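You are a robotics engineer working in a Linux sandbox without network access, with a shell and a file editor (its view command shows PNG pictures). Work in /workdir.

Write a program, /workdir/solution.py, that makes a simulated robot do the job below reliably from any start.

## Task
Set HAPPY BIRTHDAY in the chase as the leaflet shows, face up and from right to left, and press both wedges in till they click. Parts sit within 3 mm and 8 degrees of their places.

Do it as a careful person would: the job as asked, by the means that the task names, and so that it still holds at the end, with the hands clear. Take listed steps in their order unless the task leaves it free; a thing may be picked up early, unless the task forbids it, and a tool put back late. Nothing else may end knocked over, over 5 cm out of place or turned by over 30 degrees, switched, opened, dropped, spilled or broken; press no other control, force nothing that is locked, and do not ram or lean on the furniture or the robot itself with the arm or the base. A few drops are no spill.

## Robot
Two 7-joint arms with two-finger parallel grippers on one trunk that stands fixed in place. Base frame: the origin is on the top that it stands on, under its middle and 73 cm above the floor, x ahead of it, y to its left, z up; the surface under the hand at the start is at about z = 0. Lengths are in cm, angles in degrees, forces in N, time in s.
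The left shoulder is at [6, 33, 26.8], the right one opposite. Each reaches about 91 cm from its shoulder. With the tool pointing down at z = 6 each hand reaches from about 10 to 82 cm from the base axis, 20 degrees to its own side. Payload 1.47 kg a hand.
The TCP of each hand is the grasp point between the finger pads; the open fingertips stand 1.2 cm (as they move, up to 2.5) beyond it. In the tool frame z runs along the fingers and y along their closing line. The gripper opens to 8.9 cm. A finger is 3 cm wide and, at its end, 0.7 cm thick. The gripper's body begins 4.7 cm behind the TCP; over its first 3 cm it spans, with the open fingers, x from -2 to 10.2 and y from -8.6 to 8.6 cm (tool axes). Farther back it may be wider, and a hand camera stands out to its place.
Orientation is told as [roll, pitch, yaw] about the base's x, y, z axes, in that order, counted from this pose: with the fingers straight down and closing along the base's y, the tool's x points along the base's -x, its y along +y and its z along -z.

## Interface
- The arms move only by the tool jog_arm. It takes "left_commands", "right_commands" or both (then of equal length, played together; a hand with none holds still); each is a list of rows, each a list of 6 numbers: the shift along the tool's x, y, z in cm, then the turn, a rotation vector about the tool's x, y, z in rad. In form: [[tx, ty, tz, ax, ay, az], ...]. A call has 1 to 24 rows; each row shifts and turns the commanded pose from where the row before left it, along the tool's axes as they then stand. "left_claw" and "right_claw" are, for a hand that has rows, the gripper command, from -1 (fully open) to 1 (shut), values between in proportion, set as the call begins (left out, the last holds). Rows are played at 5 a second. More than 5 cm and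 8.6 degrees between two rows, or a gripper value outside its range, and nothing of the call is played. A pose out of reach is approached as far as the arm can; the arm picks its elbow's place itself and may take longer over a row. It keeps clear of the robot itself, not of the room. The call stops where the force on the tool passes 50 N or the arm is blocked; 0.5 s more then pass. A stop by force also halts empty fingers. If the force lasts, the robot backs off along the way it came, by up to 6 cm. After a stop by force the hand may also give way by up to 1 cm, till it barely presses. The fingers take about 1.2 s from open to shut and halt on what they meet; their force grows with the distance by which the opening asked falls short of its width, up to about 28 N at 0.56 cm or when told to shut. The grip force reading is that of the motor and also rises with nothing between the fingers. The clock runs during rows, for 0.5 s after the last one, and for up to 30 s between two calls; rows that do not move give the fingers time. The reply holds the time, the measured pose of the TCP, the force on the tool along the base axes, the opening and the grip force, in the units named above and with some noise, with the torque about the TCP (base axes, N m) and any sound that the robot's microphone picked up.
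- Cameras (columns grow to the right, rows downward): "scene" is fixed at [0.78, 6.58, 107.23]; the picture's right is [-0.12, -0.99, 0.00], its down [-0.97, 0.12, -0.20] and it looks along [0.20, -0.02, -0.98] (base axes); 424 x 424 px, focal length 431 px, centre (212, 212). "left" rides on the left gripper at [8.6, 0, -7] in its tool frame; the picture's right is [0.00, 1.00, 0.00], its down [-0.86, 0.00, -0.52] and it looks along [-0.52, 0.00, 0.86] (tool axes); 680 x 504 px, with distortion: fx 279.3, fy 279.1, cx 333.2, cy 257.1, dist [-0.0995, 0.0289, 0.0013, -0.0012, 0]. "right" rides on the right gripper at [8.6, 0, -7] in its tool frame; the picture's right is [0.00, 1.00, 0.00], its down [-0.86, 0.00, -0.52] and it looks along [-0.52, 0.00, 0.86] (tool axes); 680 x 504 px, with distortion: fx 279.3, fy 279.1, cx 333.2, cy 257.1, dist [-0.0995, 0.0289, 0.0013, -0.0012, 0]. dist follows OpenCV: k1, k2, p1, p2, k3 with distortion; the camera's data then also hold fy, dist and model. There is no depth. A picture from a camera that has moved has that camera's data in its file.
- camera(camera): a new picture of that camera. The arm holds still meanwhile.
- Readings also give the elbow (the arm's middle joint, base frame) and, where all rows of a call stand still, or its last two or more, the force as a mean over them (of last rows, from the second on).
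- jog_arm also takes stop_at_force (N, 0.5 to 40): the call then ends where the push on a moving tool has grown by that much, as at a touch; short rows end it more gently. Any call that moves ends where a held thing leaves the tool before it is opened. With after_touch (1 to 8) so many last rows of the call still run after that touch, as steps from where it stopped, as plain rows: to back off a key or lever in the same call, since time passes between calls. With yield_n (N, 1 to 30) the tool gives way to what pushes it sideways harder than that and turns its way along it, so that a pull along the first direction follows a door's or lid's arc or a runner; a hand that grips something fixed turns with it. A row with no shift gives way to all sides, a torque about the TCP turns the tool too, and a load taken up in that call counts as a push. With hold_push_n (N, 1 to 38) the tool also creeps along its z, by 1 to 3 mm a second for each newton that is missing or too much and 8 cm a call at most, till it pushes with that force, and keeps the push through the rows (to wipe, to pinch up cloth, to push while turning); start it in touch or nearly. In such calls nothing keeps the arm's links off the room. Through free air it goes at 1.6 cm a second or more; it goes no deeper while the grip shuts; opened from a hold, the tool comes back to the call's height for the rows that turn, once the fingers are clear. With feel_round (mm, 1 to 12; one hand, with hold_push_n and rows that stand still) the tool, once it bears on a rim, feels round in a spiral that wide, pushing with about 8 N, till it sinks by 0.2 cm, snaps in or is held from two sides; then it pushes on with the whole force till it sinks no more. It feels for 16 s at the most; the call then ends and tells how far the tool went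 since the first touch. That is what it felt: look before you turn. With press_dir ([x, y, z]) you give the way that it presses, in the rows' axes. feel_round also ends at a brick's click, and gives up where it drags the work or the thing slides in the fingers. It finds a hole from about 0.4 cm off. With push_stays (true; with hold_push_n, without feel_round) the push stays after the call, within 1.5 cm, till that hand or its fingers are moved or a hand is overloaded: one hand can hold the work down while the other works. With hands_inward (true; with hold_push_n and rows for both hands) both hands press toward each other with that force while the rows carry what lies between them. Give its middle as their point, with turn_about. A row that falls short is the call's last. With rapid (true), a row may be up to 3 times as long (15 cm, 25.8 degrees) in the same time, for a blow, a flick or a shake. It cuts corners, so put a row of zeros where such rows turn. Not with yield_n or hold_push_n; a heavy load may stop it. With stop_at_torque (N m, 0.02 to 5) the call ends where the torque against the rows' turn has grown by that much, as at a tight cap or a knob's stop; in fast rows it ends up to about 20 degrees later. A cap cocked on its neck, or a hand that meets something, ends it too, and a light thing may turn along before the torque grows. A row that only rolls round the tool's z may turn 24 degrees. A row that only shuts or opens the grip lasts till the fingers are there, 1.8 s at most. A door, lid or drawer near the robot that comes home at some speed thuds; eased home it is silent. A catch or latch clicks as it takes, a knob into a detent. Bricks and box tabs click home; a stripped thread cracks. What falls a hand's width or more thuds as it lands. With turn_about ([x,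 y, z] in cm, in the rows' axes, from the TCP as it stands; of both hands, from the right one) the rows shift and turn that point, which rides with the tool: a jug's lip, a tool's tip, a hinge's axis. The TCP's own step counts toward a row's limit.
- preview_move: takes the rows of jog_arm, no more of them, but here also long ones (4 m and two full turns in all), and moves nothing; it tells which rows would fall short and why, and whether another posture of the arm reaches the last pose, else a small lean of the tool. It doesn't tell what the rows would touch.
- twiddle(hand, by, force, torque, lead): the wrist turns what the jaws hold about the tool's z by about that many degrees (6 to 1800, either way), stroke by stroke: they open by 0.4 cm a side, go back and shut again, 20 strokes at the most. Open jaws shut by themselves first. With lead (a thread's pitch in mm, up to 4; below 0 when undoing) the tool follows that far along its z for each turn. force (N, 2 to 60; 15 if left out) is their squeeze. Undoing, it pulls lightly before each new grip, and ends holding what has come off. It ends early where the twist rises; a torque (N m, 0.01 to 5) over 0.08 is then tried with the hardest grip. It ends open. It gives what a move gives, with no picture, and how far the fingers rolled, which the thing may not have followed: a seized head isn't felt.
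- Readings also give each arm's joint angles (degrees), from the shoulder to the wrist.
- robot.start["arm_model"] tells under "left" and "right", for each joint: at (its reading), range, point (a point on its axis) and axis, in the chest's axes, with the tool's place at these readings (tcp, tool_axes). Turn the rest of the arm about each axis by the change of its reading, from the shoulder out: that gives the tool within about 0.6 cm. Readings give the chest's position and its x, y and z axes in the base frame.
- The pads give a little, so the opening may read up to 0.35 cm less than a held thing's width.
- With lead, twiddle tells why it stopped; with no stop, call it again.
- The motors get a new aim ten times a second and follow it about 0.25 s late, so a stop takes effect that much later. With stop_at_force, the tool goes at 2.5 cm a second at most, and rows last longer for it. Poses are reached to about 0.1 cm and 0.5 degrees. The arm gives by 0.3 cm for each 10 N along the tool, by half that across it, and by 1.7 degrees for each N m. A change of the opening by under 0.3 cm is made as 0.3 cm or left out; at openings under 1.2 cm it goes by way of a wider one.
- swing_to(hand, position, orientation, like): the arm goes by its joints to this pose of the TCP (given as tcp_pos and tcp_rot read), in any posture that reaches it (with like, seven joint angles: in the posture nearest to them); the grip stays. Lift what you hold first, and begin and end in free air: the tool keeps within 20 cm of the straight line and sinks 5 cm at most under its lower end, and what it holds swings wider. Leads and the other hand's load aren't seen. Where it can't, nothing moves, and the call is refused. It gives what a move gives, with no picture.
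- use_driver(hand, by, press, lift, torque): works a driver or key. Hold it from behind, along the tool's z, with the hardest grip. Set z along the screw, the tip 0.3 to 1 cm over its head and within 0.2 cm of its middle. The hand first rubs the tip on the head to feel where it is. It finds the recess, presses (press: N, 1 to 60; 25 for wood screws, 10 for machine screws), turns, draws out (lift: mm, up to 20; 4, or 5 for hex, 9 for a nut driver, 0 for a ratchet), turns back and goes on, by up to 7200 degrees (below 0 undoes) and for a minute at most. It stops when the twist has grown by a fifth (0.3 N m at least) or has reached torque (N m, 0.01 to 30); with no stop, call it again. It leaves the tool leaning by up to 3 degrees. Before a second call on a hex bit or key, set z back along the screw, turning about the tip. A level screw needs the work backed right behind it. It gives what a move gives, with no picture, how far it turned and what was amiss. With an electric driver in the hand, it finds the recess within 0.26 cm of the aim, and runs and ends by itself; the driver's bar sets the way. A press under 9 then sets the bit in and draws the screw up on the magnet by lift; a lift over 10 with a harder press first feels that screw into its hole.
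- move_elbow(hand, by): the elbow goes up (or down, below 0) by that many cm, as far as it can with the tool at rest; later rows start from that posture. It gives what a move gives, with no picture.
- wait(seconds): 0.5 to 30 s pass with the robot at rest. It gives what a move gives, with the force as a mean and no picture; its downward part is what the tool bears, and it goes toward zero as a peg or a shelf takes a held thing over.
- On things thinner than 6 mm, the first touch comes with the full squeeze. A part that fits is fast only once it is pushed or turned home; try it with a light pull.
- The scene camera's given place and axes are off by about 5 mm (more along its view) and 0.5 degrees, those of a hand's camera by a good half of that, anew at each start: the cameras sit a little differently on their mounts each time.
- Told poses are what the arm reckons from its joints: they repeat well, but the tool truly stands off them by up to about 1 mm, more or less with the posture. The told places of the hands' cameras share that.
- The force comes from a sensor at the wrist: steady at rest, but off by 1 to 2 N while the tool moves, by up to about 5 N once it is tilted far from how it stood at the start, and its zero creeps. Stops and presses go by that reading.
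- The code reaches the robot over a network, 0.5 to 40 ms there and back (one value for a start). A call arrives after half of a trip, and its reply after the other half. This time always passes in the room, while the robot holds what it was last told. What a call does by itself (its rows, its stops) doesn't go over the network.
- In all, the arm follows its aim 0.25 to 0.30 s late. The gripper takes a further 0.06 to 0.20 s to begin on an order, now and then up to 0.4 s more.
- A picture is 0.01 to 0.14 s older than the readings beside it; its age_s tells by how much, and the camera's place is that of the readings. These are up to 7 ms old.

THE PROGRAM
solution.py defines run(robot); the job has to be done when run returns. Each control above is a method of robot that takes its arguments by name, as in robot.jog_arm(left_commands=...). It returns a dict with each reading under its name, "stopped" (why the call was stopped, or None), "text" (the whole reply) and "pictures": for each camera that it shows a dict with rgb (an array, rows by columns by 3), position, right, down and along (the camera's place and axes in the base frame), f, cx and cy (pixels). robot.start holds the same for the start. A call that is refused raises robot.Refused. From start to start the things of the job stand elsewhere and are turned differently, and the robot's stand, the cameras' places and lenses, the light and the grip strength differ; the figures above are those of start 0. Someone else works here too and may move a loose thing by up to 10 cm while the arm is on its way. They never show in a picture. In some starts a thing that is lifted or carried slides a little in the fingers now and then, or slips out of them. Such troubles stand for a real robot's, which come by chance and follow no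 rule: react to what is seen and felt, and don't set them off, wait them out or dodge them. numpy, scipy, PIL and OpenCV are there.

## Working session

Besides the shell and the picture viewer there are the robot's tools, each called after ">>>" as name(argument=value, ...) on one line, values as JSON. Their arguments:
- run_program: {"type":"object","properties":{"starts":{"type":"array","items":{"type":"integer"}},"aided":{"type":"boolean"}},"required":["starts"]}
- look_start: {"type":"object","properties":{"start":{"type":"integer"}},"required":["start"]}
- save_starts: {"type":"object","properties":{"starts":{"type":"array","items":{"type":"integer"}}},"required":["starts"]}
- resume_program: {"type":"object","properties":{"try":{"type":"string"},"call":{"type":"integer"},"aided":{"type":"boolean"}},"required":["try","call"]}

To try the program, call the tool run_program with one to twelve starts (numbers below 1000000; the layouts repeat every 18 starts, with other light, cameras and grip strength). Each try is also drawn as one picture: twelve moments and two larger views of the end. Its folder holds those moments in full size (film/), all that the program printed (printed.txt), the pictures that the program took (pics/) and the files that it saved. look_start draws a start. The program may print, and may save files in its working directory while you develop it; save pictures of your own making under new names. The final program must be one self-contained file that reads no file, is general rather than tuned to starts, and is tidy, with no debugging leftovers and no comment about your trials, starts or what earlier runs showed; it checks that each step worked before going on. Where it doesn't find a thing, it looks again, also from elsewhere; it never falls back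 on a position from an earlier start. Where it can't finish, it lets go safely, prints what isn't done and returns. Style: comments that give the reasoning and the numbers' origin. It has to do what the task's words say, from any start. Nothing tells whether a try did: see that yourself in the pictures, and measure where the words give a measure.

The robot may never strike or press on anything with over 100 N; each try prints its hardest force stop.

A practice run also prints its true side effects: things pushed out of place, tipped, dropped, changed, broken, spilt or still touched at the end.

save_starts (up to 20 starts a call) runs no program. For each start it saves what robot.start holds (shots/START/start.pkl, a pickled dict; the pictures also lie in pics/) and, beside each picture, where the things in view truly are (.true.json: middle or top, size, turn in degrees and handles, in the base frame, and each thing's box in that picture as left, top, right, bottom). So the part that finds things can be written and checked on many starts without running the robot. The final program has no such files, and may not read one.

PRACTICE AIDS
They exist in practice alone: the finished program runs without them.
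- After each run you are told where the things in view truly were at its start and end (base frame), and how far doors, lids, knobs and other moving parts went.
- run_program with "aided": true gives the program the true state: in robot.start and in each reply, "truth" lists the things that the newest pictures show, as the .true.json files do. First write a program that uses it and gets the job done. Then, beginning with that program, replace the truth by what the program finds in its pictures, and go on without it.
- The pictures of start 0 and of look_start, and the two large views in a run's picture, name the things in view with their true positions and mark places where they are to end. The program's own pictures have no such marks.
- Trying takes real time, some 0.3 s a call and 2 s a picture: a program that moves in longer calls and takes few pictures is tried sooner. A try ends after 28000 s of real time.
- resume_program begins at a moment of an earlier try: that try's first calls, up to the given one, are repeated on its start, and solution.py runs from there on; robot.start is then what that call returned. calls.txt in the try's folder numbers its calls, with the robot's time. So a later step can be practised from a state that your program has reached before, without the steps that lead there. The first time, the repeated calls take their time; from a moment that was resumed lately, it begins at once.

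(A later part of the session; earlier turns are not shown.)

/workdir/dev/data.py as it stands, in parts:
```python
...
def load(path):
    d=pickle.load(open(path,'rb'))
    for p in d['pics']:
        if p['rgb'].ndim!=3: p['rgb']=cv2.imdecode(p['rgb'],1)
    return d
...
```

```bash
cd /workdir; cat parts/70_plan.py; cat parts/40_room.py
```

```text
# ---------------------------------------------------------------- choosing how to take a part

HOVER = 5.0         # the hand travels and looks this far above a grasp


class Grasp:
    """The tool's pose in a part's frame, from its closing line, its way in and its fingertips' middle."""

    def __init__(self, closing, approach, tip, width, cost=0.0, spare=1.3):
        self.tool = Pose(tip - approach * fingertip(width), np.c_[np.cross(closing, approach), closing, approach])
        self.width, self.opening, self.cost = width, round(width + spare, 2), cost


@functools.cache
def setting_grasps(kind):
    """Grasps that leave the fingers clear when the part stands in its place.

    They close across the row, so the pads square the part to its channel, which is only
    0.1 cm wider than a block.
    """
    if kind == "bar":
        options = [(-EZ, (x, 0, 0.35), abs(x) / 3) for x in (0, 2.5, -2.5, 5, -5)]
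    elif kind == "wedge":
        # It lies flat and has to stand, so the hand leans one way to take it and the other to
        # set it. One corner of the fingertips clears the mat by 0.2 cm, and their edge the bar's
        # end, 1.5 cm outside the wedge's middle.
        options = []
        for lean in (32, 40, 50):
            c, s = np.cos(np.radians(lean)), np.sin(np.radians(lean))
            corner = np.array([0.5, 0, BAR_HIGH + 0.1 + 2.0 * s / c])
            options.append((np.array([s, 0, -c]), corner - 1.5 * np.array([c, 0, s]), (lean - 32) / 10))
    else:
        # The fingertips end just above the bar. They are wider than a block, and must not
        # stand out on its right, where it goes against its neighbour.
        options = [(-EZ, (WIDTH[kind] / 2 - 1.6, 0, 1.05), 0.0)]
    width = 2 * SHAPES[kind].high[1]
    return [Grasp(side * EY, approach, np.array(tip), width, cost + tight, spare)
            for approach, tip, cost in options for side in (1, -1) for spare, tight in ((1.3, 0), (0.6, 1.5))]


@functools.cache
def shifting_grasps(kind, offsets=(0.0,)):
    """Grasps for taking a part elsewhere or tipping it over: across any axis, from any way, and
    off its middle by the offsets."""
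    shape, grasps = SHAPES[kind], []
    middle, half = (shape.low + shape.high) / 2, (shape.high - shape.low) / 2
    for axis, angle in itertools.product(np.eye(3)[half < 3], (0, 20, 35, 45, 55, 70)):
        for quarter in range(0, 360, 90):
            approach = turn(axis, angle + quarter) @ np.roll(axis, 1)
            edge, below = np.cross(axis, approach), abs(approach) > 0.5
            # As deep as leaves the fingertips' corners 0.25 cm above any face that it may lie on.
            deepest = min(0.4, *((half - 0.25 - 1.55 * abs(edge))[below] / abs(approach[below])))
            # The shallowest grasp can still draw a block out from beside the bar.
            for (less, spare), offset in itertools.product(((0, 1.3), (0.5, 0.7), (1.0, 0.6)), offsets):
                if half @ abs(approach) + deepest - less > 0.45:
                    tip = middle + (deepest - less) * approach + offset * edge
                    grasps += [Grasp(side * axis, approach, tip, 2 * half @ axis, 3 * less, spare) for side in (1, -1)]
    return grasps


def reach(hand, tools, gaps, boxes, snug=False):
    """Joint angles above each tool pose and the cost of working there, infinite where the hand
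    can't. With snug, the fingers' room has been seen to by the choice of grasp."""
    tilt = np.degrees(np.arccos([np.clip(-tool.R[2, 2], -1, 1) for tool in tools]))
    some = [i for i, tool in enumerate(tools) if tilt[i] < 62 and abs(tool.R[2, 1]) < 0.6]
    above, cost = np.zeros((len(tools), 7)), np.full(len(tools), np.inf)
    if not some:
        return above, cost

    def judge(chosen, q):
        poses, wide = zip(*((tools[some[i]], gaps[some[i]]) for i in chosen))
        over = [lifted(pose, HOVER) for pose in poses]
        q_over, margin = hand.chain.inverse(over, seed=q)
        fingers, rest = np.minimum(hand.room_for(poses, q, wide, boxes), hand.room_for(over, q_over, wide, boxes))
        fingers = np.maximum(fingers, 1.0 if snug else -9)
        price = np.maximum(0, 1.5 - rest) + 2 * np.maximum(0, 0.5 - fingers)
        return np.where((margin > 2) & (fingers > 0.12) & (rest > 0), price, np.inf)

    q, cost[some] = hand.postures([tools[i] for i in some], judge=judge)
    above[some] = hand.chain.inverse([lifted(tools[i], HOVER) for i in some], seed=q)[0]
    return above, cost + tilt / 60


@dataclasses.dataclass
class Move:
    """One carry of a part from start to goal, with the arm's postures above both."""
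    cost: float
    hand: Hand
    grasp: Grasp
    start: Pose
    goal: Pose
    q_start: np.ndarray
    q_goal: np.ndarray
    final: bool


def tips_needed(kind, R):
    """How often a part that lies so must be tipped over before it can go into the chase."""
    if kind == "wedge":
        return int(abs(R[2, 0]) < 0.7)
    return 0 if R[2, 2] > 0.7 else 1 if R[2, 2] > -0.7 else 2


class Planner:
    """Finds the next carry of a part on its way to a goal, by way of free places on the mat."""

    def __init__(self, world, thing, goal=None):
        self.world, self.thing, self.goal = world, thing, goal
        self.boxes, self.memory = world.obstacles(but=thing), {}

    def reach(self, hand, pose, grasps, snug=False):
        key = (hand, pose.p.tobytes(), pose.R.tobytes(), id(grasps))
        if key not in self.memory:
            tools = [pose @ grasp.tool for grasp in grasps]
            q, cost = reach(hand, tools, [grasp.opening for grasp in grasps], self.boxes, snug)
            for who, bad in self.world.barred:
                offs = np.array([bad.offset_to(tool) for tool in tools])
                cost[(who is hand) & (abs(offs[:, :3]).max(1) < 1) & (abs(offs[:, 3:]).max(1) < 7)] = np.inf
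            self.memory[key] = q, cost
        return self.memory[key]

    def carries(self, start, goal, grasps, final=False):
        for hand in self.world.hands:
            q0, first = self.reach(hand, start, grasps)
            if np.isfinite(first).any():
                q1, last = self.reach(hand, goal, grasps, final)
                cost = first + last + [grasp.cost for grasp in grasps] + 0.3 * (not hand.other.parked)
                i = cost.argmin()
                if np.isfinite(cost[i]):
                    yield Move(cost[i], hand, grasps[i], start, goal, q0[i], q1[i], final)

    def direct(self, start):
        """The best carry straight into the chase. Of a symmetric part, any way round will do."""
        moves = [move for same in self.thing.symmetries
                 for move in self.carries(start @ same, self.goal, setting_grasps(self.thing.kind), True)]
        return min(moves, key=lambda move: move.cost, default=None)

    def room(self, points):
        """The distance from all that stands on or beside the mat."""
        return np.min([box.distance(points) for box in self.boxes if box.corners()[:, 2].max() > MAT_TOP + 0.1], 0)

    def free_places(self):
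        """Places on the mat well apart, roomy and near to where both arms work at ease."""
        mat = self.world.mat
        points = mat(plane_grid(np.arange(-12, 11, 1.5), np.arange(-33, 34, 1.5), MAT_TOP + 1)).reshape(-1, 3)
        room = np.min([self.room(points), *(np.linalg.norm(points - point, axis=1) - 2 for point in self.world.taken)], 0)
        needed = min(np.linalg.norm(self.thing.box.half[:2]), 2.0) + 1.5
        merit = np.where(room > needed, np.minimum(room, needed + 4) - np.linalg.norm(points - (36, 0, 2), axis=1) / 6, -np.inf)
        for _ in range(4):
            if np.isfinite(merit.max()):
                point = points[merit.argmax()]
                merit[np.linalg.norm(points - point, axis=1) < 12] = -np.inf
                yield point

    def stops(self, point, most_tips):
        """Poses in which the part may be put down at a point."""
        shape = self.thing.shape
        for rest, yaw in itertools.product(RESTS, range(0, 360, 45)):
            R = turn(EZ, yaw) @ rest
            # A wedge on its tip or the bar on its end would topple.
            steady = self.thing.kind not in ("wedge", "bar") or abs(R[2, 0 if self.thing.kind == "wedge" else 2]) > 0.9
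            if steady and tips_needed(self.thing.kind, R) <= most_tips:
                pose = Pose(point - R @ (shape.low + shape.high) / 2, R)
                pose = pose.shifted(EZ * (MAT_TOP - pose(shape.corners)[:, 2].min()))
                points = pose(shape.points)
                on_mat = (abs(self.world.mat.local(points)[:, :2]) < MAT_HALF + 3).all()
                if self.thing.kind != "bar" or on_mat and self.room(points).min() > 1.5:
                    yield pose

    def within(self, start, carries, places):
        """The first of the best so many carries that lead from a pose to the goal."""
        if carries == 1:
            return self.direct(start)
        best = None
        for stop in (stop for point in places for stop in self.stops(point, carries - 2)):
            turned = np.degrees(np.arccos(np.clip(start.R[2] @ stop.R[2], -1, 1)))
            if turned < 115:
                move = min(self.carries(start, stop, shifting_grasps(self.thing.kind)), key=lambda m: m.cost, default=None)
                after = move and (best is None or move.cost < best.cost) and self.within(stop, carries - 1, places)
                if after and (best is None or move.cost + after.cost < best.cost):
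                    move.cost += after.cost
                    best = move
        return best

    def straight(self):
        pose = self.thing.pose
        # A block that leans is first set down flat, for the pads don't level it.
        level = abs(pose.R[2]).max() > 0.99 or self.thing.kind == "bar"
        if level and tips_needed(self.thing.kind, pose.R) == 0:
            return self.direct(pose)
        return None

    def roundabout(self):
        for carries in (2, 3, 4):
            for point in self.free_places():
                move = self.within(self.thing.pose, carries, [point])
                if move:
                    return move
        return None

    def resting_place(self, hand, grasp):
        """Where a part that is already held can be put down: its pose and the posture above it."""
        grasps, choices = [grasp], []
        for point in self.free_places():
            for stop in self.stops(point, 2):
                q, cost = self.reach(hand, stop, grasps)
                choices.append((cost[0] + 3 * tips_needed(self.thing.kind, stop.R), stop, q[0]))
        cost, stop, q = min(choices, key=lambda choice: choice[0], default=(np.inf, None, None))
        return (stop, q) if np.isfinite(cost) else None

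    def aside(self, tipped=False):
        """A carry to a free place, where the part can be seen and taken from all sides."""
        pose = self.thing.pose
        # Close beside another part, the fingers may have room only off its middle.
        for offsets, point in itertools.product(((0.0,), (-0.8, 0.8)), self.free_places()):
            moves = [move for stop in self.stops(point, 2) if (abs(pose.R[2] @ stop.R[2]) < 0.7) == tipped
                     for move in self.carries(pose, stop, shifting_grasps(self.thing.kind, offsets))]
            if moves:
                return min(moves, key=lambda move: move.cost)
        return None


def places():
    """The parts in the leaflet's order, posed in the chase's frame."""
    parts, wedges = [Thing("bar", Pose())], []
    for side, signs in ((1, ("star", *"HAPPY", "star")), (-1, "BIRTHDAY")):
        right, y = BED[0], side * (BED[1] + BAR_WIDE / 2) / 2   # midway between the bar and the rim
        for sign in signs:
            parts.append(Thing(sign, Pose((right - WIDTH[sign] / 2, y, 0))))
            right -= WIDTH[sign]
        wedges.append(Thing("wedge", Pose(((right - BED[0]) / 2, y, 0))))
    return parts + wedges


# ---------------------------------------------------------------- the room

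MAT_TOP = 0.9                           # measured by touch; the table is z = 0
MAT_HALF = np.array([15.0, 37.0])


def furniture(mat):
    """The mat and what stands round it, measured in pictures and with about 1 cm to spare."""
    leaflet = mat @ Pose((MAT_HALF[0] + 1.6, 0, 0), turn(EY, -51))
    return [Box.spanning(mat, (*-MAT_HALF, -5), (*MAT_HALF, MAT_TOP)),
            Box.spanning(leaflet, (0, -23, -25), (32, 23, 0)),
            Box.spanning(mat, (-5.7, -62, 0), (23, -MAT_HALF[1] - 2.0, 10)),    # the two bins
            Box.spanning(mat, (-4.4, MAT_HALF[1] + 3.2, 0), (21, 62, 10)),
            Box.spanning(mat, (-150, -150, 0), (150, -61, 200)),                # the wall on the right
            Box.spanning(mat, (27, -150, 0), (150, 150, 200))]                  # the window and its sill


# The mast of the scene camera between the arms, and the plate that it stands on.
MAST = [Box.spanning(Pose(), (-8, -4.8, 0), (4.8, 4.8, 110)),
        Box.spanning(Pose(), (-8, -3, 10), (9.5, 3, 15))]


@functools.cache
def finger_points(gap):
    """Points on both fingers (tool frame, as balls of no size), closer together than any part is thin."""
    half, tip = gap / 2, fingertip(gap)
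    plate = itertools.product(np.linspace(-1.55, 1.55, 5), (half, half + 0.72), tip - np.arange(4))
    rib = itertools.product((-1, 0, 1), (half + 1.35,), (tip - 0.85, tip - 2, tip - 3.2))
    points = np.pad([*plate, *rib], ((0, 0), (0, 1)))
    return np.r_[points, points * (1, -1, 1, 1)]


@functools.cache
def hand_balls(gap):
    """Balls (x, y, z, radius) round the linkage, the gripper's body, the camera and the wrist."""
    half, tip = gap / 2, fingertip(gap)
    side = np.array([(0, half + 0.9, tip - 4.4, 1.3), (0, half + 2.6, tip - 5.8, 1.3),
                     (0, min(half + 4, 7.4), tip - 7, 1.3), (0, 2.5, -6.8, 3.0), (0, 1.5, -11, 3.7)])
    middle = [(0, 0, -6.8, 3.0), (-3.9, 0, -9.8, 2.3), (9.3, 0, -8.1, 2.1), (6, 0, -10.5, 1.0),
              (0, 0, -16, 4.4), (0, 0, -20.5, 4.2), (0, 0, -25, 4.2)]
    return np.r_[side, side * (1, -1, 1, 1), middle]


def arm_balls(chain, q):
    """Balls round the upper arm and the forearm, for rows of joint angles."""
    joints = chain.forward(q)[0]
    balls = [np.c_[joints[:, a] + share * (joints[:, b] - joints[:, a]), np.full(len(q), radius)]
             for a, b, share, radius in ((1, 3, 0.35, 9), (1, 3, 0.7, 8), (3, 4, 0, 10), (3, 4, 0.3, 9),
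                                         (3, 4, 0.55, 7), (3, 4, 0.8, 7), (3, 4, 1, 7))]
    return np.stack(balls, 1)


def placed(pose, balls):
    return np.c_[pose(balls[:, :3]), balls[:, 3]]


def clearance(balls, boxes):
    """The least distance from the boxes and the table, for each row of balls."""
    least = balls[..., 2] - balls[..., 3]
    for box in boxes:
        least = np.minimum(least, box.distance(balls[..., :3]) - balls[..., 3])
    return least.min(-1)


def column(x, y, foot, radius, height):
    """Points round an upright column with a wider flange at its foot."""
    ring = np.array([turn(EZ, angle)[:, 0] for angle in range(0, 360, 30)])
    return np.r_[(x, y, 0) + foot * ring, (x, y, 1.5) + foot * ring, (x, y, height) + radius * ring]
```

```bash
cd /workdir; cat parts/80_job.py
```

```text
# ---------------------------------------------------------------- handling one part

ON_ITS_SIDE = Pose((0, BAR_HIGH / 2, BAR_WIDE / 2), turn(EX, 90))      # the bar, rolled over where it lay
MEETING = (40, 0, 14)       # between the arms, and high enough for both to lean by 60 degrees


class Carry:
    """Takes a part and puts it down or sets it in the chase, as a Move says."""

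    def __init__(self, world, thing, move):
        self.world, self.thing, self.move = world, thing, move
        self.hand, self.grasp = move.hand, move.grasp

    def go_above(self, pose, q):
        tool = pose @ self.grasp.tool
        try:
            self.hand.travel(q, lifted(tool, HOVER))
        except Trouble as trouble:
            if not isinstance(trouble, Dropped):
                self.world.barred.append((self.hand, tool))
            raise

    def pick(self):
        """Takes the part. Gives False, with the hand clear, where the plan no longer fits."""
        world, hand, grasp, thing, move = self.world, self.hand, self.grasp, self.thing, self.move
        thing.pose = move.start
        self.go_above(move.start, move.q_start)
        hand.grip(grasp.opening)
        # Somebody may have moved it, or put something in the way, since it was last seen.
        world.look_about(hand.look(), thing.centre)
        off = move.start.offset_to(thing.pose)
        log("pick", thing.kind, hand.name, thing in world.loose, round(thing.score, 2), off, thing.centre, move.final, round(move.cost, 1))
        if thing not in world.loose or np.linalg.norm(off[:3]) > 1.0 or np.linalg.norm(off[3:]) > 8:
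            return False
        tool = thing.pose @ grasp.tool
        fingers, rest = hand.room_for([tool], move.q_start[None], [grasp.opening], world.obstacles(but=thing))
        if fingers[0] < 0.03 or rest[0] < -0.3:
            return False
        if not hand.can_follow(lifted(tool, 2.2), tool):
            world.barred.append((hand, tool))
            return False
        hand.arrive(lifted(tool, 2.6), step=1.5)
        blocked = hand.move(tool, step=0.4, stop_at_force=5)
        if not blocked:
            hand.grip(0)
        log("  gripped", blocked, hand.gap, grasp.width)
        if thing.kind == "bar" and move.final and abs(hand.gap - BAR_HIGH) < 0.08:
            thing.pose = move.start = thing.pose @ ON_ITS_SIDE
        # A raised sign adds 0.15 cm to a block, and a wrong guess of its side at least 0.3.
        # Where it is only taken elsewhere, to be looked at again, that doesn't matter.
        elif blocked or abs(hand.gap - grasp.width - 0.05) > (0.17 if move.final else 0.5):
            self.let_go()
            world.barred.append((hand, tool))
            world.look_again(thing)
            return False
        if move.final and thing.kind == "star":
            # It is wider than deep by about one step of the opening's reading. So in doubt it is
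            # tried the other way too, and taken the way that reads less.
            other, thing.depth = thing.depth, hand.gap
            if hand.gap > max(ROW_DEPTH, other):
                thing.pose = thing.pose @ flat_pose(0, 0, 0, 90)
                self.let_go()
                return False
        world.loose.remove(thing)
        # The pads centre and square it; between them it stays as the hand came to stand.
        hand.held = thing.moved(tool.nudged(tool.offset_to(hand.pose) * (1, 0, 1, 0, 1, 0)).inverse())
        hand.arrive(lifted(tool, HOVER), step=1.5)
        return True

    def let_go(self, spare=1.3):
        hand = self.hand
        hand.held = None
        hand.grip(min(hand.gap + spare, self.grasp.opening))
        hand.move(lifted(hand.aim, HOVER), step=1.5)

    def hand_over(self):
        """No hand can roll the bar over on the mat, so the other takes it in the air by its other faces."""
        world, giver, taker = self.world, self.hand, self.hand.other
        boxes, mine = world.obstacles(), giver.held.pose.inverse()
        grasps = [grasp for grasp in setting_grasps("bar") if abs(grasp.tool.p[0] - mine.p[0]) > 4.5]
        q_goal, costs = reach(taker, [self.move.goal @ grasp.tool for grasp in grasps], [2.9] * len(grasps), boxes, True)
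        choices = []
        for yaw, roll in itertools.product(range(0, 360, 30), (30, 45, 60)):
            bar = Pose(MEETING, turn(EZ, yaw) @ turn(EX, roll))
            (q_giver,), (price,) = giver.postures([bar @ mine])
            tools = [bar @ grasp.tool for grasp in grasps]
            q, cost = taker.postures(tools)
            room = np.minimum(taker.room_for(tools, q, [2.9] * len(q), boxes, q_giver)[1],
                              giver.room_for([bar @ mine], q_giver[None], [2.9], boxes)[1])
            cost = np.where(room > 1.0, price + cost + costs + [grasp.cost for grasp in grasps] - room / 3, np.inf)
            choices.append((cost.min(), cost.argmin(), q_giver, q[cost.argmin()]))
        cost, i, q_giver, q_taker = min(choices, key=lambda choice: choice[0])
        if not np.isfinite(cost):
            raise Trouble("the hands can't meet to turn the bar")
        taker.park()
        giver.travel(q_giver)
        tool = giver.pose @ giver.held.pose @ grasps[i].tool
        before = tool @ Pose(-7 * EZ)
        taker.travel(taker.chain.inverse([before], seed=[q_taker])[0][0])
        # Wide enough for the 0.3 cm by which the arms' reckonings differ.
        taker.arrive(before, gap=3.5)
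        if not taker.move(tool, step=0.5, stop_at_force=5):
            taker.grip(0)
        if abs(taker.gap - 1.5) < 0.2:
            taker.held, giver.held = Thing("bar", grasps[i].tool.inverse(), giver.held.score), None
            self.hand, self.grasp = taker, grasps[i]
            self.move.start, self.move.q_start, self.move.q_goal = self.move.goal, q_goal[i], q_goal[i]
        empty = self.hand.other
        empty.grip(3.5)
        empty.arrive(empty.aim @ Pose(-7 * EZ), step=1.5)
        if empty is taker:
            raise Trouble("the other hand has missed the bar")

    def see_held(self, view):
        """Where the part sits between the pads. How far it is from the camera can't be told."""
        held, tool = self.hand.held, view.tool
        gripped, closing = tool @ held.pose, tool.R[:, 1]
        self.sight = unit(np.cross(closing, np.cross(tool(held.centre) - view.camera.p, closing)))
        axes = np.c_[np.cross(closing, self.sight), closing, self.sight]

        def fitted(guess, slide, tilt, reach):
            if held.kind == "bar":          # it is long enough for its size to show how far it is
                return fit_bar(guess, [view], (0.2, 0.05, slide, 0.1, tilt, 0.3), (), shapes=[held.shape])
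            return fit(held.shape, guess, [view], (slide, 0.05, 0.01, 0.1, tilt, 0.1), reach=reach, axes=axes)

        pose, support = fitted(gripped, 0.15, 0.5, 3)
        first, middle = support, tool(held.centre)
        sink, tilts = -unit(EZ - closing * closing[2]), (0, -4, 4) if held.kind == "bar" else (0, -10, 10)
        for slide, tilt in itertools.product((0, 0.4, 0.8, -0.3), tilts):
            about = spin(tilt * closing)
            guess = Pose(middle + about @ (gripped.p - middle) + slide * sink, about @ gripped.R)
            other, more = fitted(guess, 0.3, 4, 4)
            # A freer fit always gains a little, so it has to gain more than that.
            if more > max(support, first + 0.12):
                pose, support = other, more
        log("  held", round(first, 2), round(support, 2), gripped.offset_to(pose))
        held.pose = tool.inverse() @ pose
        view.paint(view.open, held.moved(tool).box.corners(0.3), 0)
        return support

    def put_down(self, goal, q):
        """Lowers the part till it touches the mat."""
        world, hand = self.world, self.hand
        self.go_above(goal, q)
        view = hand.look()
        self.see_held(view)
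        world.look_about(view, goal.p)
        if min((thing.box.distance(goal(self.thing.shape.points)).min() for thing in world.loose), default=9) < 1:
            raise Trouble("something has been put where the part was to go")
        tool = goal @ hand.held.pose.inverse()
        if np.linalg.norm(rotvec(tool.R.T @ hand.aim.R)) > 12:
            tool = goal @ self.grasp.tool
        # It stops short of the mat where the part has slid up, by no more than the fingertips' room.
        spare = tool(finger_points(hand.gap)[:, :3])[:, 2].min() - MAT_TOP - 0.05
        hand.move(lifted(tool, -np.clip(spare, 0, 0.3)), step=0.4, stop_at_force=4)
        thing = hand.held.moved(hand.pose)
        log("  put", goal.offset_to(thing.pose))
        # The thinnest part is 1.3 cm thick, and none slides that far in the fingers unseen.
        if thing.centre[2] > goal(thing.shape.corners)[:, 2].mean() + 1.0:
            world.taken.append(thing.centre * (1, 1, 0) + 2 * EZ)
            world.doubts.append(world.taken[-1])
            hand.move(lifted(tool, HOVER + 1))
            raise Trouble("something lies where the part was to go")
        self.let_go()
        thing.pose = Pose(thing.pose.p + EZ * (goal.p[2] - thing.pose.p[2]), goal.R)
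        world.add(thing)

    def put_away(self):
        """Puts the part on any free place as it now sits in the fingers, or else back where it was."""
        self.grasp = copy.copy(self.grasp)
        self.grasp.tool = self.hand.held.pose.inverse()
        place = Planner(self.world, self.hand.held).resting_place(self.hand, self.grasp)
        self.put_down(*place or (self.move.start, self.move.q_start))

    def set_down_here(self):
        """The last resort: straight down until the part rests on something."""
        self.hand.move(self.hand.pose.shifted(-self.hand.pose.p[2] * EZ), step=0.4, stop_at_force=4)
        self.let_go()

    # ---- in the chase

    def at(self, x, y, z):
        """The tool's pose with the part so far from its place, along the chase's axes."""
        return self.home.shifted(self.world.chase.R @ (x, y, z))

    def where(self, pose=None):
        return ((pose or self.hand.pose).p - self.home.p) @ self.world.chase.R

    def feel(self, step, force, x=None, y=None, z=None):
        """Moves along the chase's axes until it gets there or the part touches something."""
        goal = [now if wish is None else wish for now, wish in zip(self.where(self.hand.aim), (x, y, z))]
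        stopped = self.hand.move(self.at(*goal), step=step, stop_at_force=force)
        log("    feel", np.array(goal), stopped, self.where(), "F", self.hand.force @ self.world.chase.R)
        return stopped

    def sight_in(self, place):
        """One picture shows both the part and the chase, so that the camera's errors cancel."""
        world, hand = self.world, self.hand
        view = hand.look()
        support = self.see_held(view)
        if not world.see_chase(view):
            raise ChaseMoved("the chase is not where it was")
        self.home = world.chase @ place.pose @ hand.held.pose.inverse()
        if support < 0.4 or np.linalg.norm(rotvec(self.home.R.T @ hand.aim.R)) > 15:
            raise Trouble(f"the {place.kind} has turned in the fingers")

    def set_in(self, place):
        if tips_needed(place.kind, self.move.start.R):
            self.hand_over()
        self.go_above(self.move.goal, self.move.q_goal)
        self.sight_in(place)
        if place.kind == "bar":
            self.lay_bar(place)
        else:
            self.lower_into_row(place)
        # The fingers open only a little, for the other row stands 1.6 cm away.
        self.let_go(0.55)

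    def lay_bar(self, place):
        """Its notches leave 0.05 cm all round, less than the arm's aim, so it is felt in."""
        hand = self.hand
        for attempt in range(5):
            hand.arrive(self.at(0, 0, RIM + 0.8))
            self.feel(0.15, 4, z=0)
            # With one end still on the rim its middle would stand 0.45 cm high.
            if self.where()[2] > 0.2:
                hand.move(hand.aim, hold_push_n=6, feel_round=2 + attempt % 3)
                log("    felt", self.where())
            if self.where()[2] < 0.2:
                return
            # It may have turned between the pads meanwhile.
            hand.move(lifted(hand.pose, 1.8), step=1.0)
            self.sight_in(place)
        raise Trouble("the bar does not go into its notches")

    def find_rim(self, x, y, lowest):
        """Sets the part on the rim, which tells how far from the camera it sits in the fingers."""
        self.hand.arrive(self.at(x, y, TYPE_HIGH + 0.7), step=1.5)
        touched = self.feel(0.25, 4, z=lowest)
        low = self.where()[2] - RIM
        # The neighbour's top is 1.25 cm above the rim, more than a part slides.
        if touched and -0.45 < low < 0.85:
            # Most of the doubt lies along the line of sight, unless that is nearly level.
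            way = self.sight * self.sight[2] + 0.2 * EZ
            shift = way * low / way[2]
            self.hand.held.pose = self.hand.held.pose.shifted(-shift @ self.hand.pose.R)
            self.home = self.home.shifted(shift)
            return True
        return False

    def lowest(self):
        """The part's height where the fingertips are 0.1 cm above the bar."""
        tips = self.world.chase.local(self.home(finger_points(self.hand.gap)[:, :3]))
        return max(0.05, BAR_HIGH + 0.1 - tips[tips[:, 0] > -9.4, 2].min(initial=9))

    def lower_into_row(self, place):
        """The bar stands 0.5 cm above the rim, so a part can find its channel by touching it."""
        hand, out, wedge = self.hand, np.sign(place.pose.p[1]), place.kind == "wedge"
        # The last block of a row has 1.5 cm to spare, and comes down in the middle of that.
        down = -0.4 if wedge else -0.7
        left = min(down, self.world.slack.get(out, 0.0) - 0.4)
        for _ in range(4):
            if not self.find_rim(left, 0.35 * out, self.lowest()):
                left -= 0.5 * (self.where()[2] > BAR_HIGH)
                hand.move(lifted(hand.aim, 1.0))
                continue
            hand.arrive(self.at(left, 0.35 * out, RIM + 0.2))
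            self.feel(0.06, 3.5, y=-0.5 * out)
            # The channel is 0.1 cm wider than the part, and this centres it.
            y = self.where()[1] + 0.05 * out
            # Its slot is 0.14 cm wider than a wedge, which finds it by touching the last block.
            # Still above the rim, any part can push a row together that stands in its way.
            if wedge or left < down:
                self.feel(0.08, 4, x=0.3 if wedge else down, y=y)
            lowest = self.lowest()
            self.feel(0.15, 6, x=self.where(hand.aim)[0] - 0.07 * wedge, y=y, z=lowest)
            if self.where()[2] < (RIM - 0.15 if wedge else min(lowest + 0.2, RIM - 0.15)):
                break
            hand.move(lifted(hand.aim, 1.0))
        else:
            raise Trouble(f"the {place.kind} does not go into its row")
        # Sliding to the right also closes any gap further along the row.
        for _ in range(2):
            if not wedge and self.where()[0] < -0.15:
                self.feel(0.08, 4, x=0.3)
        # Let go under pressure, a row may spring apart and a wedge topple.
        hand.move(self.at(*self.where() - (0.06, 0, 0)))


# ---------------------------------------------------------------- the job

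ASTRIDE = 5.5       # an opening that spans the head of a wedge that leans by 35 degrees


class Job:
    def __init__(self, robot):
        self.world = World(robot)
        self.parts = places()
        self.carry = None
        self.chores = []        # what has to be seen to before the work goes on
        self.clicked = []       # the wedges that have been heard to click

    def listed(self):
        return collections.Counter(place.kind for place in self.parts)

    def found(self):
        return collections.Counter(thing.kind for thing in self.world.loose + self.world.set)

    def plan(self, place):
        """The next carry toward filling a place, as (thing, move), or None after a look round."""
        world, goal = self.world, self.world.chase @ place.pose
        if not self.listed() - self.found():
            # With every part accounted for, a bare outline can't be one.
            world.loose = [thing for thing in world.loose if thing.kind not in PLAIN or world.on_chase(thing)]
        for thing in world.loose:
            if thing.kind != "bar" and world.on_chase(thing):
                move = Planner(world, thing).aside() or Planner(world, thing).aside(tipped=True)
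                return (thing, move) if move else self.make_room(thing)
        things = [thing for thing in world.loose if thing.kind == place.kind]
        if not things:
            return self.search(place.kind)
        planners = [Planner(world, thing, goal) for thing in things]
        choices = [(planner.thing, planner.straight()) for planner in planners]
        choices = [choice for choice in choices if choice[1]]
        if choices:
            thing, move = min(choices, key=lambda choice: choice[1].cost - bool(choice[0].depth))
        else:
            thing, move = next(((p.thing, move) for p in planners if (move := p.roundabout())), (things[0], None))
        if not thing.examined and thing.kind != "bar" and (thing.kind == "wedge" or world.on_edge(thing)):
            world.examine(thing.centre, bearing(thing.pose.R[:, 1]))
            return None
        return (thing, move) if move else self.make_room(thing)

    def make_room(self, thing):
        """For a part that can't be taken: a closer look, or its nearest neighbour is moved away."""
        world = self.world
        log("make room", thing.kind, thing.centre, world.doubts)
        if world.doubts:
            return world.settle_doubts()
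        near = [other for other in world.loose if other is not thing and other.box.distance(thing.centre) < 7]
        for other in sorted(near, key=lambda other: other.box.distance(thing.centre)):
            move = Planner(world, other).aside()
            if move:
                return other, move
        # A bare outline may be no block at all; if it is one, the fingers will feel it.
        world.loose = [other for other in world.loose if not (other in near and other.kind in PLAIN)]
        world.barred.clear()
        world.look_again(thing)
        raise Trouble(f"neither hand can take the {thing.kind}")

    def search(self, kind):
        """A missing block may be one whose sign was misread or hidden; else the table is searched anew."""
        world = self.world
        log("looking for", kind, [t.kind for t in world.loose], world.doubts)
        if world.doubts:
            return world.settle_doubts()
        surplus = self.found() - self.listed()
        suspects = sorted((thing for thing in world.loose if thing.kind in surplus), key=lambda thing: thing.score)
        for thing in suspects:
            if not thing.examined:
                return world.examine(thing.centre)
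        for thing in suspects:
            if thing.kind in PLAIN and kind in SIGNS:
                # If no sign shows from any side, it lies on it.
                move = Planner(world, thing).aside(tipped=True) or Planner(world, thing).aside()
                if move:
                    thing.examined = False
                    return thing, move
        world.zeal += 1
        if world.zeal > 5:
            raise Missing(f"the {kind} is nowhere to be found")
        if world.zeal == 2:
            return world.search_chase(kind, world.chase.p)
        return world.survey(world.overview())

    def step(self, place):
        """One look or one carry toward filling a place."""
        world, chosen = self.world, self.plan(place)
        if chosen:
            carry = self.carry = Carry(world, *chosen)
            if not carry.pick():
                return
            if not carry.move.final:
                carry.put_down(carry.move.goal, carry.move.q_goal)
                return
            clicks = world.clicks
            carry.set_in(place)
            if not world.see_set(place, carry.hand.look()):
                self.chores.append(functools.partial(world.search_chase, place.kind, world.chase(place.pose.p)))
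            elif world.clicks > clicks and place.kind == "wedge":
                self.clicked.append(place)

    def hover_over(self, wedge):
        """Brings a hand above a wedge. Gives it, and its pose with the shut fingertips on the head."""
        world = self.world
        head = (world.chase @ wedge.pose)((0, 0, wedge.shape.high[2]))
        # Shut along the row, the fingertips have about the shape of the wedge's head.
        tools = [Pose(head + fingertip(0) * EZ, tool_axes(bearing(world.chase.R[:, 0]) + yaw)) for yaw in (90, -90)]
        choices = []
        for hand in world.hands:
            above, cost = reach(hand, tools, [ASTRIDE] * len(tools), world.obstacles(), snug=True)
            choices += [(price + abs(q - hand.joints).max() / 200, hand, q, tool) for price, q, tool in zip(cost, above, tools)]
        price, hand, q, tool = min(choices, key=lambda choice: choice[0])
        if not np.isfinite(price):
            raise Trouble("neither hand can reach the wedge")
        hand.grip(0)
        hand.travel(q, lifted(tool, HOVER))
        before = world.chase
        if not world.see_chase(hand.look()):
            raise ChaseMoved("the chase is not where it was")
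        return hand, world.chase @ before.inverse() @ tool

    def press(self, wedge):
        """Stands a wedge upright and presses it home with the shut fingertips."""
        world = self.world
        hand, tool = self.hover_over(wedge)
        clicks = world.clicks
        # On its narrow tip it easily leans over against the rim. The fingers come down astride of
        # it, to 0.25 cm above the signs, and close to 0.4 cm more than its thickness.
        hand.arrive(lifted(tool, 2.0), gap=ASTRIDE)
        if not hand.move(lifted(tool, -0.8), step=0.4, stop_at_force=4):
            hand.grip(1.8)
        hand.arrive(lifted(tool, 1.6), step=1.0)
        hand.grip(0)
        hand.move(lifted(tool, -0.3), step=0.25, stop_at_force=3)
        log("  wedge top", hand.pose.p - tool.p)
        # On its catch it stands 0.1 cm high, and with its tip on the rim 0.9.
        seated = -0.15 < hand.pose.p[2] - tool.p[2] < 0.7
        # It clicks only under a straight push, so the tool gives way to any force from the side.
        for push in (10, 18, 26, 32, 38, 38):
            if seated and world.clicks == clicks:
                # Its slot lets it lean by 0.5 cm at the head; it is brought back long before that.
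                drift = (hand.pose.p - tool.p) * (1, 1, 0)
                if np.linalg.norm(drift) > 0.2:
                    hand.move(hand.aim.shifted(-drift))
                hand.move(hand.aim, rests=6, hold_push_n=push, yield_n=2)
                seated = np.linalg.norm(hand.pose.p - tool.p) < 0.8
                log("  press", push, hand.pose.p - tool.p, hand.force, world.readings.get("heard"))
        hand.aim = hand.pose
        hand.move(lifted(tool, HOVER))
        if world.clicks > clicks:
            self.clicked.append(wedge)
        elif not seated:
            world.set.remove(wedge)
            world.search_chase("wedge", world.chase(wedge.pose.p))
        else:
            raise Trouble("the wedge has not clicked")

    def done(self, place):
        return place in (self.clicked if place.kind == "wedge" else self.world.set)

    def persist(self, goal_reached, action, tries):
        """Repeats an action, and between tries sees to whatever went wrong. Tells whether it worked."""
        world = self.world
        for _ in range(tries):
            try:
                if self.carry and self.carry.hand.held:
                    self.carry.put_away()
                elif self.chores:
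                    self.chores[0]()
                    del self.chores[0]
                elif goal_reached():
                    return True
                else:
                    action()
            except Missing:
                raise
            except Exception as trouble:
                # The remedy is always the same: put down what is held, and plan anew.
                print(f"Trying again: {trouble}")
                log("TROUBLE", trouble if isinstance(trouble, Trouble) else traceback.format_exc())
                if isinstance(trouble, Dropped):
                    log("DROPPED", trouble.thing.centre, world.chase.local(trouble.thing.centre))
                    self.chores.append(functools.partial(world.look_for_dropped, trouble.thing))
                elif isinstance(trouble, ChaseMoved):
                    self.chores.append(world.follow_chase)
        return False

    def fill(self, place):
        def action():
            (self.press if place in self.world.set else self.step)(place)
        self.world.zeal = 0
        return self.persist(lambda: self.done(place), action, 30)

    def check(self, parts):
        """A last look from above; what isn't seen in its place counts as not done."""
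        world = self.world
        for tilt in (10, 30):
            view = parts and world.look_at(world.chase.p, directions(range(0, 360, 60), (tilt,)), (24, 30), size=11)
            if view and world.see_chase(view):
                offsets = [world.offset_of(part, view) for part in parts]
                parts = [part for part, off in zip(parts, offsets) if off is None or abs(off) > 0.3]
        return parts

    def work(self):
        world, parts = self.world, self.parts
        try:
            if self.persist(lambda: world.surveys > 0, world.get_bearings, 4):
                log([(t.kind, round(float(t.score), 2)) for t in self.world.loose], self.world.doubts)
                # The leaflet's order is kept, so the work ends at a part that can't be set.
                all(self.fill(place) for place in parts)
        except Missing as reason:
            print(f"Giving up: {reason}")
        self.chores.clear()
        if not self.persist(lambda: True, None, 4):
            self.carry.set_down_here()
        unseen = self.check([place for place in parts if self.done(place)])
        self.persist(lambda: all(hand.parked for hand in world.hands), world.overview, 5)
        missing = [place.kind for place in parts if place in unseen or not self.done(place)]
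        print(f"Not done: {', '.join(missing)}." if missing else "HAPPY BIRTHDAY is set and both wedges have clicked.")


def run(robot):
    Job(robot).work()
```

```bash
cd /workdir; cat dev/probe3.py; python3 - <<'E'
import pickle, numpy as np, collections
d=pickle.load(open('runs/034_start5/probe.pkl','rb'))
print(len(d), d[0].keys())
c=collections.Counter()
import re
for x in d:
    c[re.sub(r'[-\d.]+','#',x['text'])[:260]]+=1
for k,v in c.most_common(20): print(v,k)
E
```

```text
def run(robot):
    _state.update(pics=[], calls=0, log=open('log.txt','w'))
    w = World(robot)
    views = [View(robot.start["pictures"][h.name], h.gap, h.mount) for h in w.hands]
    w.mat = find_mat(views, Pose((35, 0, 0)), 35, range(-30, 31, 2))
    w.overview()
    rng = np.random.default_rng(1); out = []
    for hand, base in ((w.hands[0], w.hands[1]), (w.hands[1], w.hands[1]), (w.hands[1], w.hands[0])):
        sh = base.chain.shoulder; sg = np.sign(sh[1])
        hand.other.park(); hand.grip(3.5)
        home = Pose((30, sg * 20, 12), DOWN)
        hand.travel(hand.postures([home])[0][0], home)
        n = 0
        while n < 330:
            r, az = rng.uniform(7.5, 19), -sg * rng.uniform(-20, 100)
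            tip = sh * (1, 1, 0) + turn(EZ, az) @ (r, 0, rng.choice([0.6, 5.6]))
            R = tool_axes(az + rng.uniform(-100, 100), 0)
            lean = rng.uniform(-20, 60); flip = rng.integers(2)
            R = R @ turn(EY, -lean) if (R @ turn(EY, -30))[:2, 2] @ turn(EZ, az)[:2, 0] < 0 else R @ turn(EY, lean)
            R = R @ turn(EZ, 180 * flip)
            pose = Pose(tip - R[:, 2] * 2.5, R)
            q, cost = hand.postures([pose])
            if not np.isfinite(cost[0]): continue
            f, rest = hand.room_for([pose], q, [3.5], MAST)
            if rest[0] < -2.5 or rest[0] > 6: continue
            n += 1
            rows = []
            at = hand.aim
            for there in (Pose(at.p + (pose.p - sh) * (0, 0, 0), pose.R), pose):
                row = at.offset_to(there); rows.append([*row[:3].tolist(), *np.radians(row[3:]).tolist()]); at = there
            try: text = robot.preview_move(**{f"{hand.name}_commands": rows})["text"]
            except robot.Refused as e: text = 'REF ' + str(e)
            out.append(dict(hand=hand.name, base=base.name, p=pose.p, R=pose.R, q=q[0], rest=rest[0], text=text, other=hand.other.joints, r=r, lean=lean, flip=flip))
    pickle.dump(out, open('probe.pkl', 'wb'))
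990 dict_keys(['hand', 'base', 'p', 'R', 'q', 'rest', 'text', 'other', 'r', 'lean', 'flip'])
626 every row is in reach
83 left hand would fall short: row #, # (row #: joint # at its end (# is at the shoulder); short by # cm and # degrees; another posture of the arm reaches the last pose)
66 right hand would fall short: row #, # (row #: joint # at its end (# is at the shoulder); short by # cm and # degrees; another posture of the arm reaches the last pose)
45 right hand would fall short: row # (row #: the arm would meet the robot's body; short by # cm and # degrees; no clear posture reaches the last pose from here)
41 right hand would fall short: row #, # (row #: joint #, # at its end (# is at the shoulder); short by # cm and # degrees; another posture of the arm reaches the last pose)
25 right hand would fall short: row # (row #: the arm would meet the robot's body; short by # cm and # degrees; no clear posture reaches the last pose from here; it does with the tool turned by [#, #, #] degrees about the base axes)
18 left hand would fall short: row # (row #: the arm would meet the robot's body; short by # cm and # degrees; no clear posture reaches the last pose from here; it does with the tool turned by [#, #, #] degrees about the base axes)
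12 left hand would fall short: row # (row #: the arm would meet the robot's body; short by # cm and # degrees; no clear posture reaches the last pose from here)
11 left hand would fall short: row #, # (row #: joint # at its end (# is at the shoulder); short by # cm and # degrees; no clear posture reaches the last pose from here)
10 right hand would fall short: row #, # (row #: joint #, # at its end (# is at the shoulder); short by # cm and # degrees; no clear posture reaches the last pose from here)
9 right hand would fall short: row #, # (row #: joint # at its end (# is at the shoulder); short by # cm and # degrees; no clear posture reaches the last pose from here)
5 left hand would fall short: row #, # (row #: the arm is stretched; short by # cm and # degrees; another posture of the arm reaches the last pose)
5 right hand would fall short: row # (row #: the arm would meet the other arm; short by # cm and # degrees; no clear posture reaches the last pose from here; it does with the tool turned by [#, #, #] degrees about the base axes)
4 left hand would fall short: row #, # (row #: joint # at its end (# is at the shoulder); short by # cm and # degrees; no clear posture reaches the last pose from here; it does with the tool turned by [#, #, #] degrees about the base axes)
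4 left hand would fall short: row # (row #: the arm is stretched; short by # cm and # degrees; another posture of the arm reaches the last pose)
4 right hand would fall short: row #, # (row #: the arm is stretched; short by # cm and # degrees; another posture of the arm reaches the last pose)
3 left hand would fall short: row # (row #: the arm would meet the other arm; short by # cm and # degrees; no clear posture reaches the last pose from here; it does with the tool turned by [#, #, #] degrees about the base axes)
3 right hand would fall short: row #, # (row #: joint # at its end (# is at the shoulder); short by # cm and # degrees; no clear posture reaches the last pose from here; it does with the tool turned by [#, #, #] degrees about the base axes)
2 left hand would fall short: row #, # (row #: joint #, # at its end (# is at the shoulder); short by # cm and # degrees; another posture of the arm reaches the last pose)
2 right hand would fall short: row # (row #: the arm would meet the robot's body; short by # cm and # degrees; another posture of the arm reaches the last pose)
```

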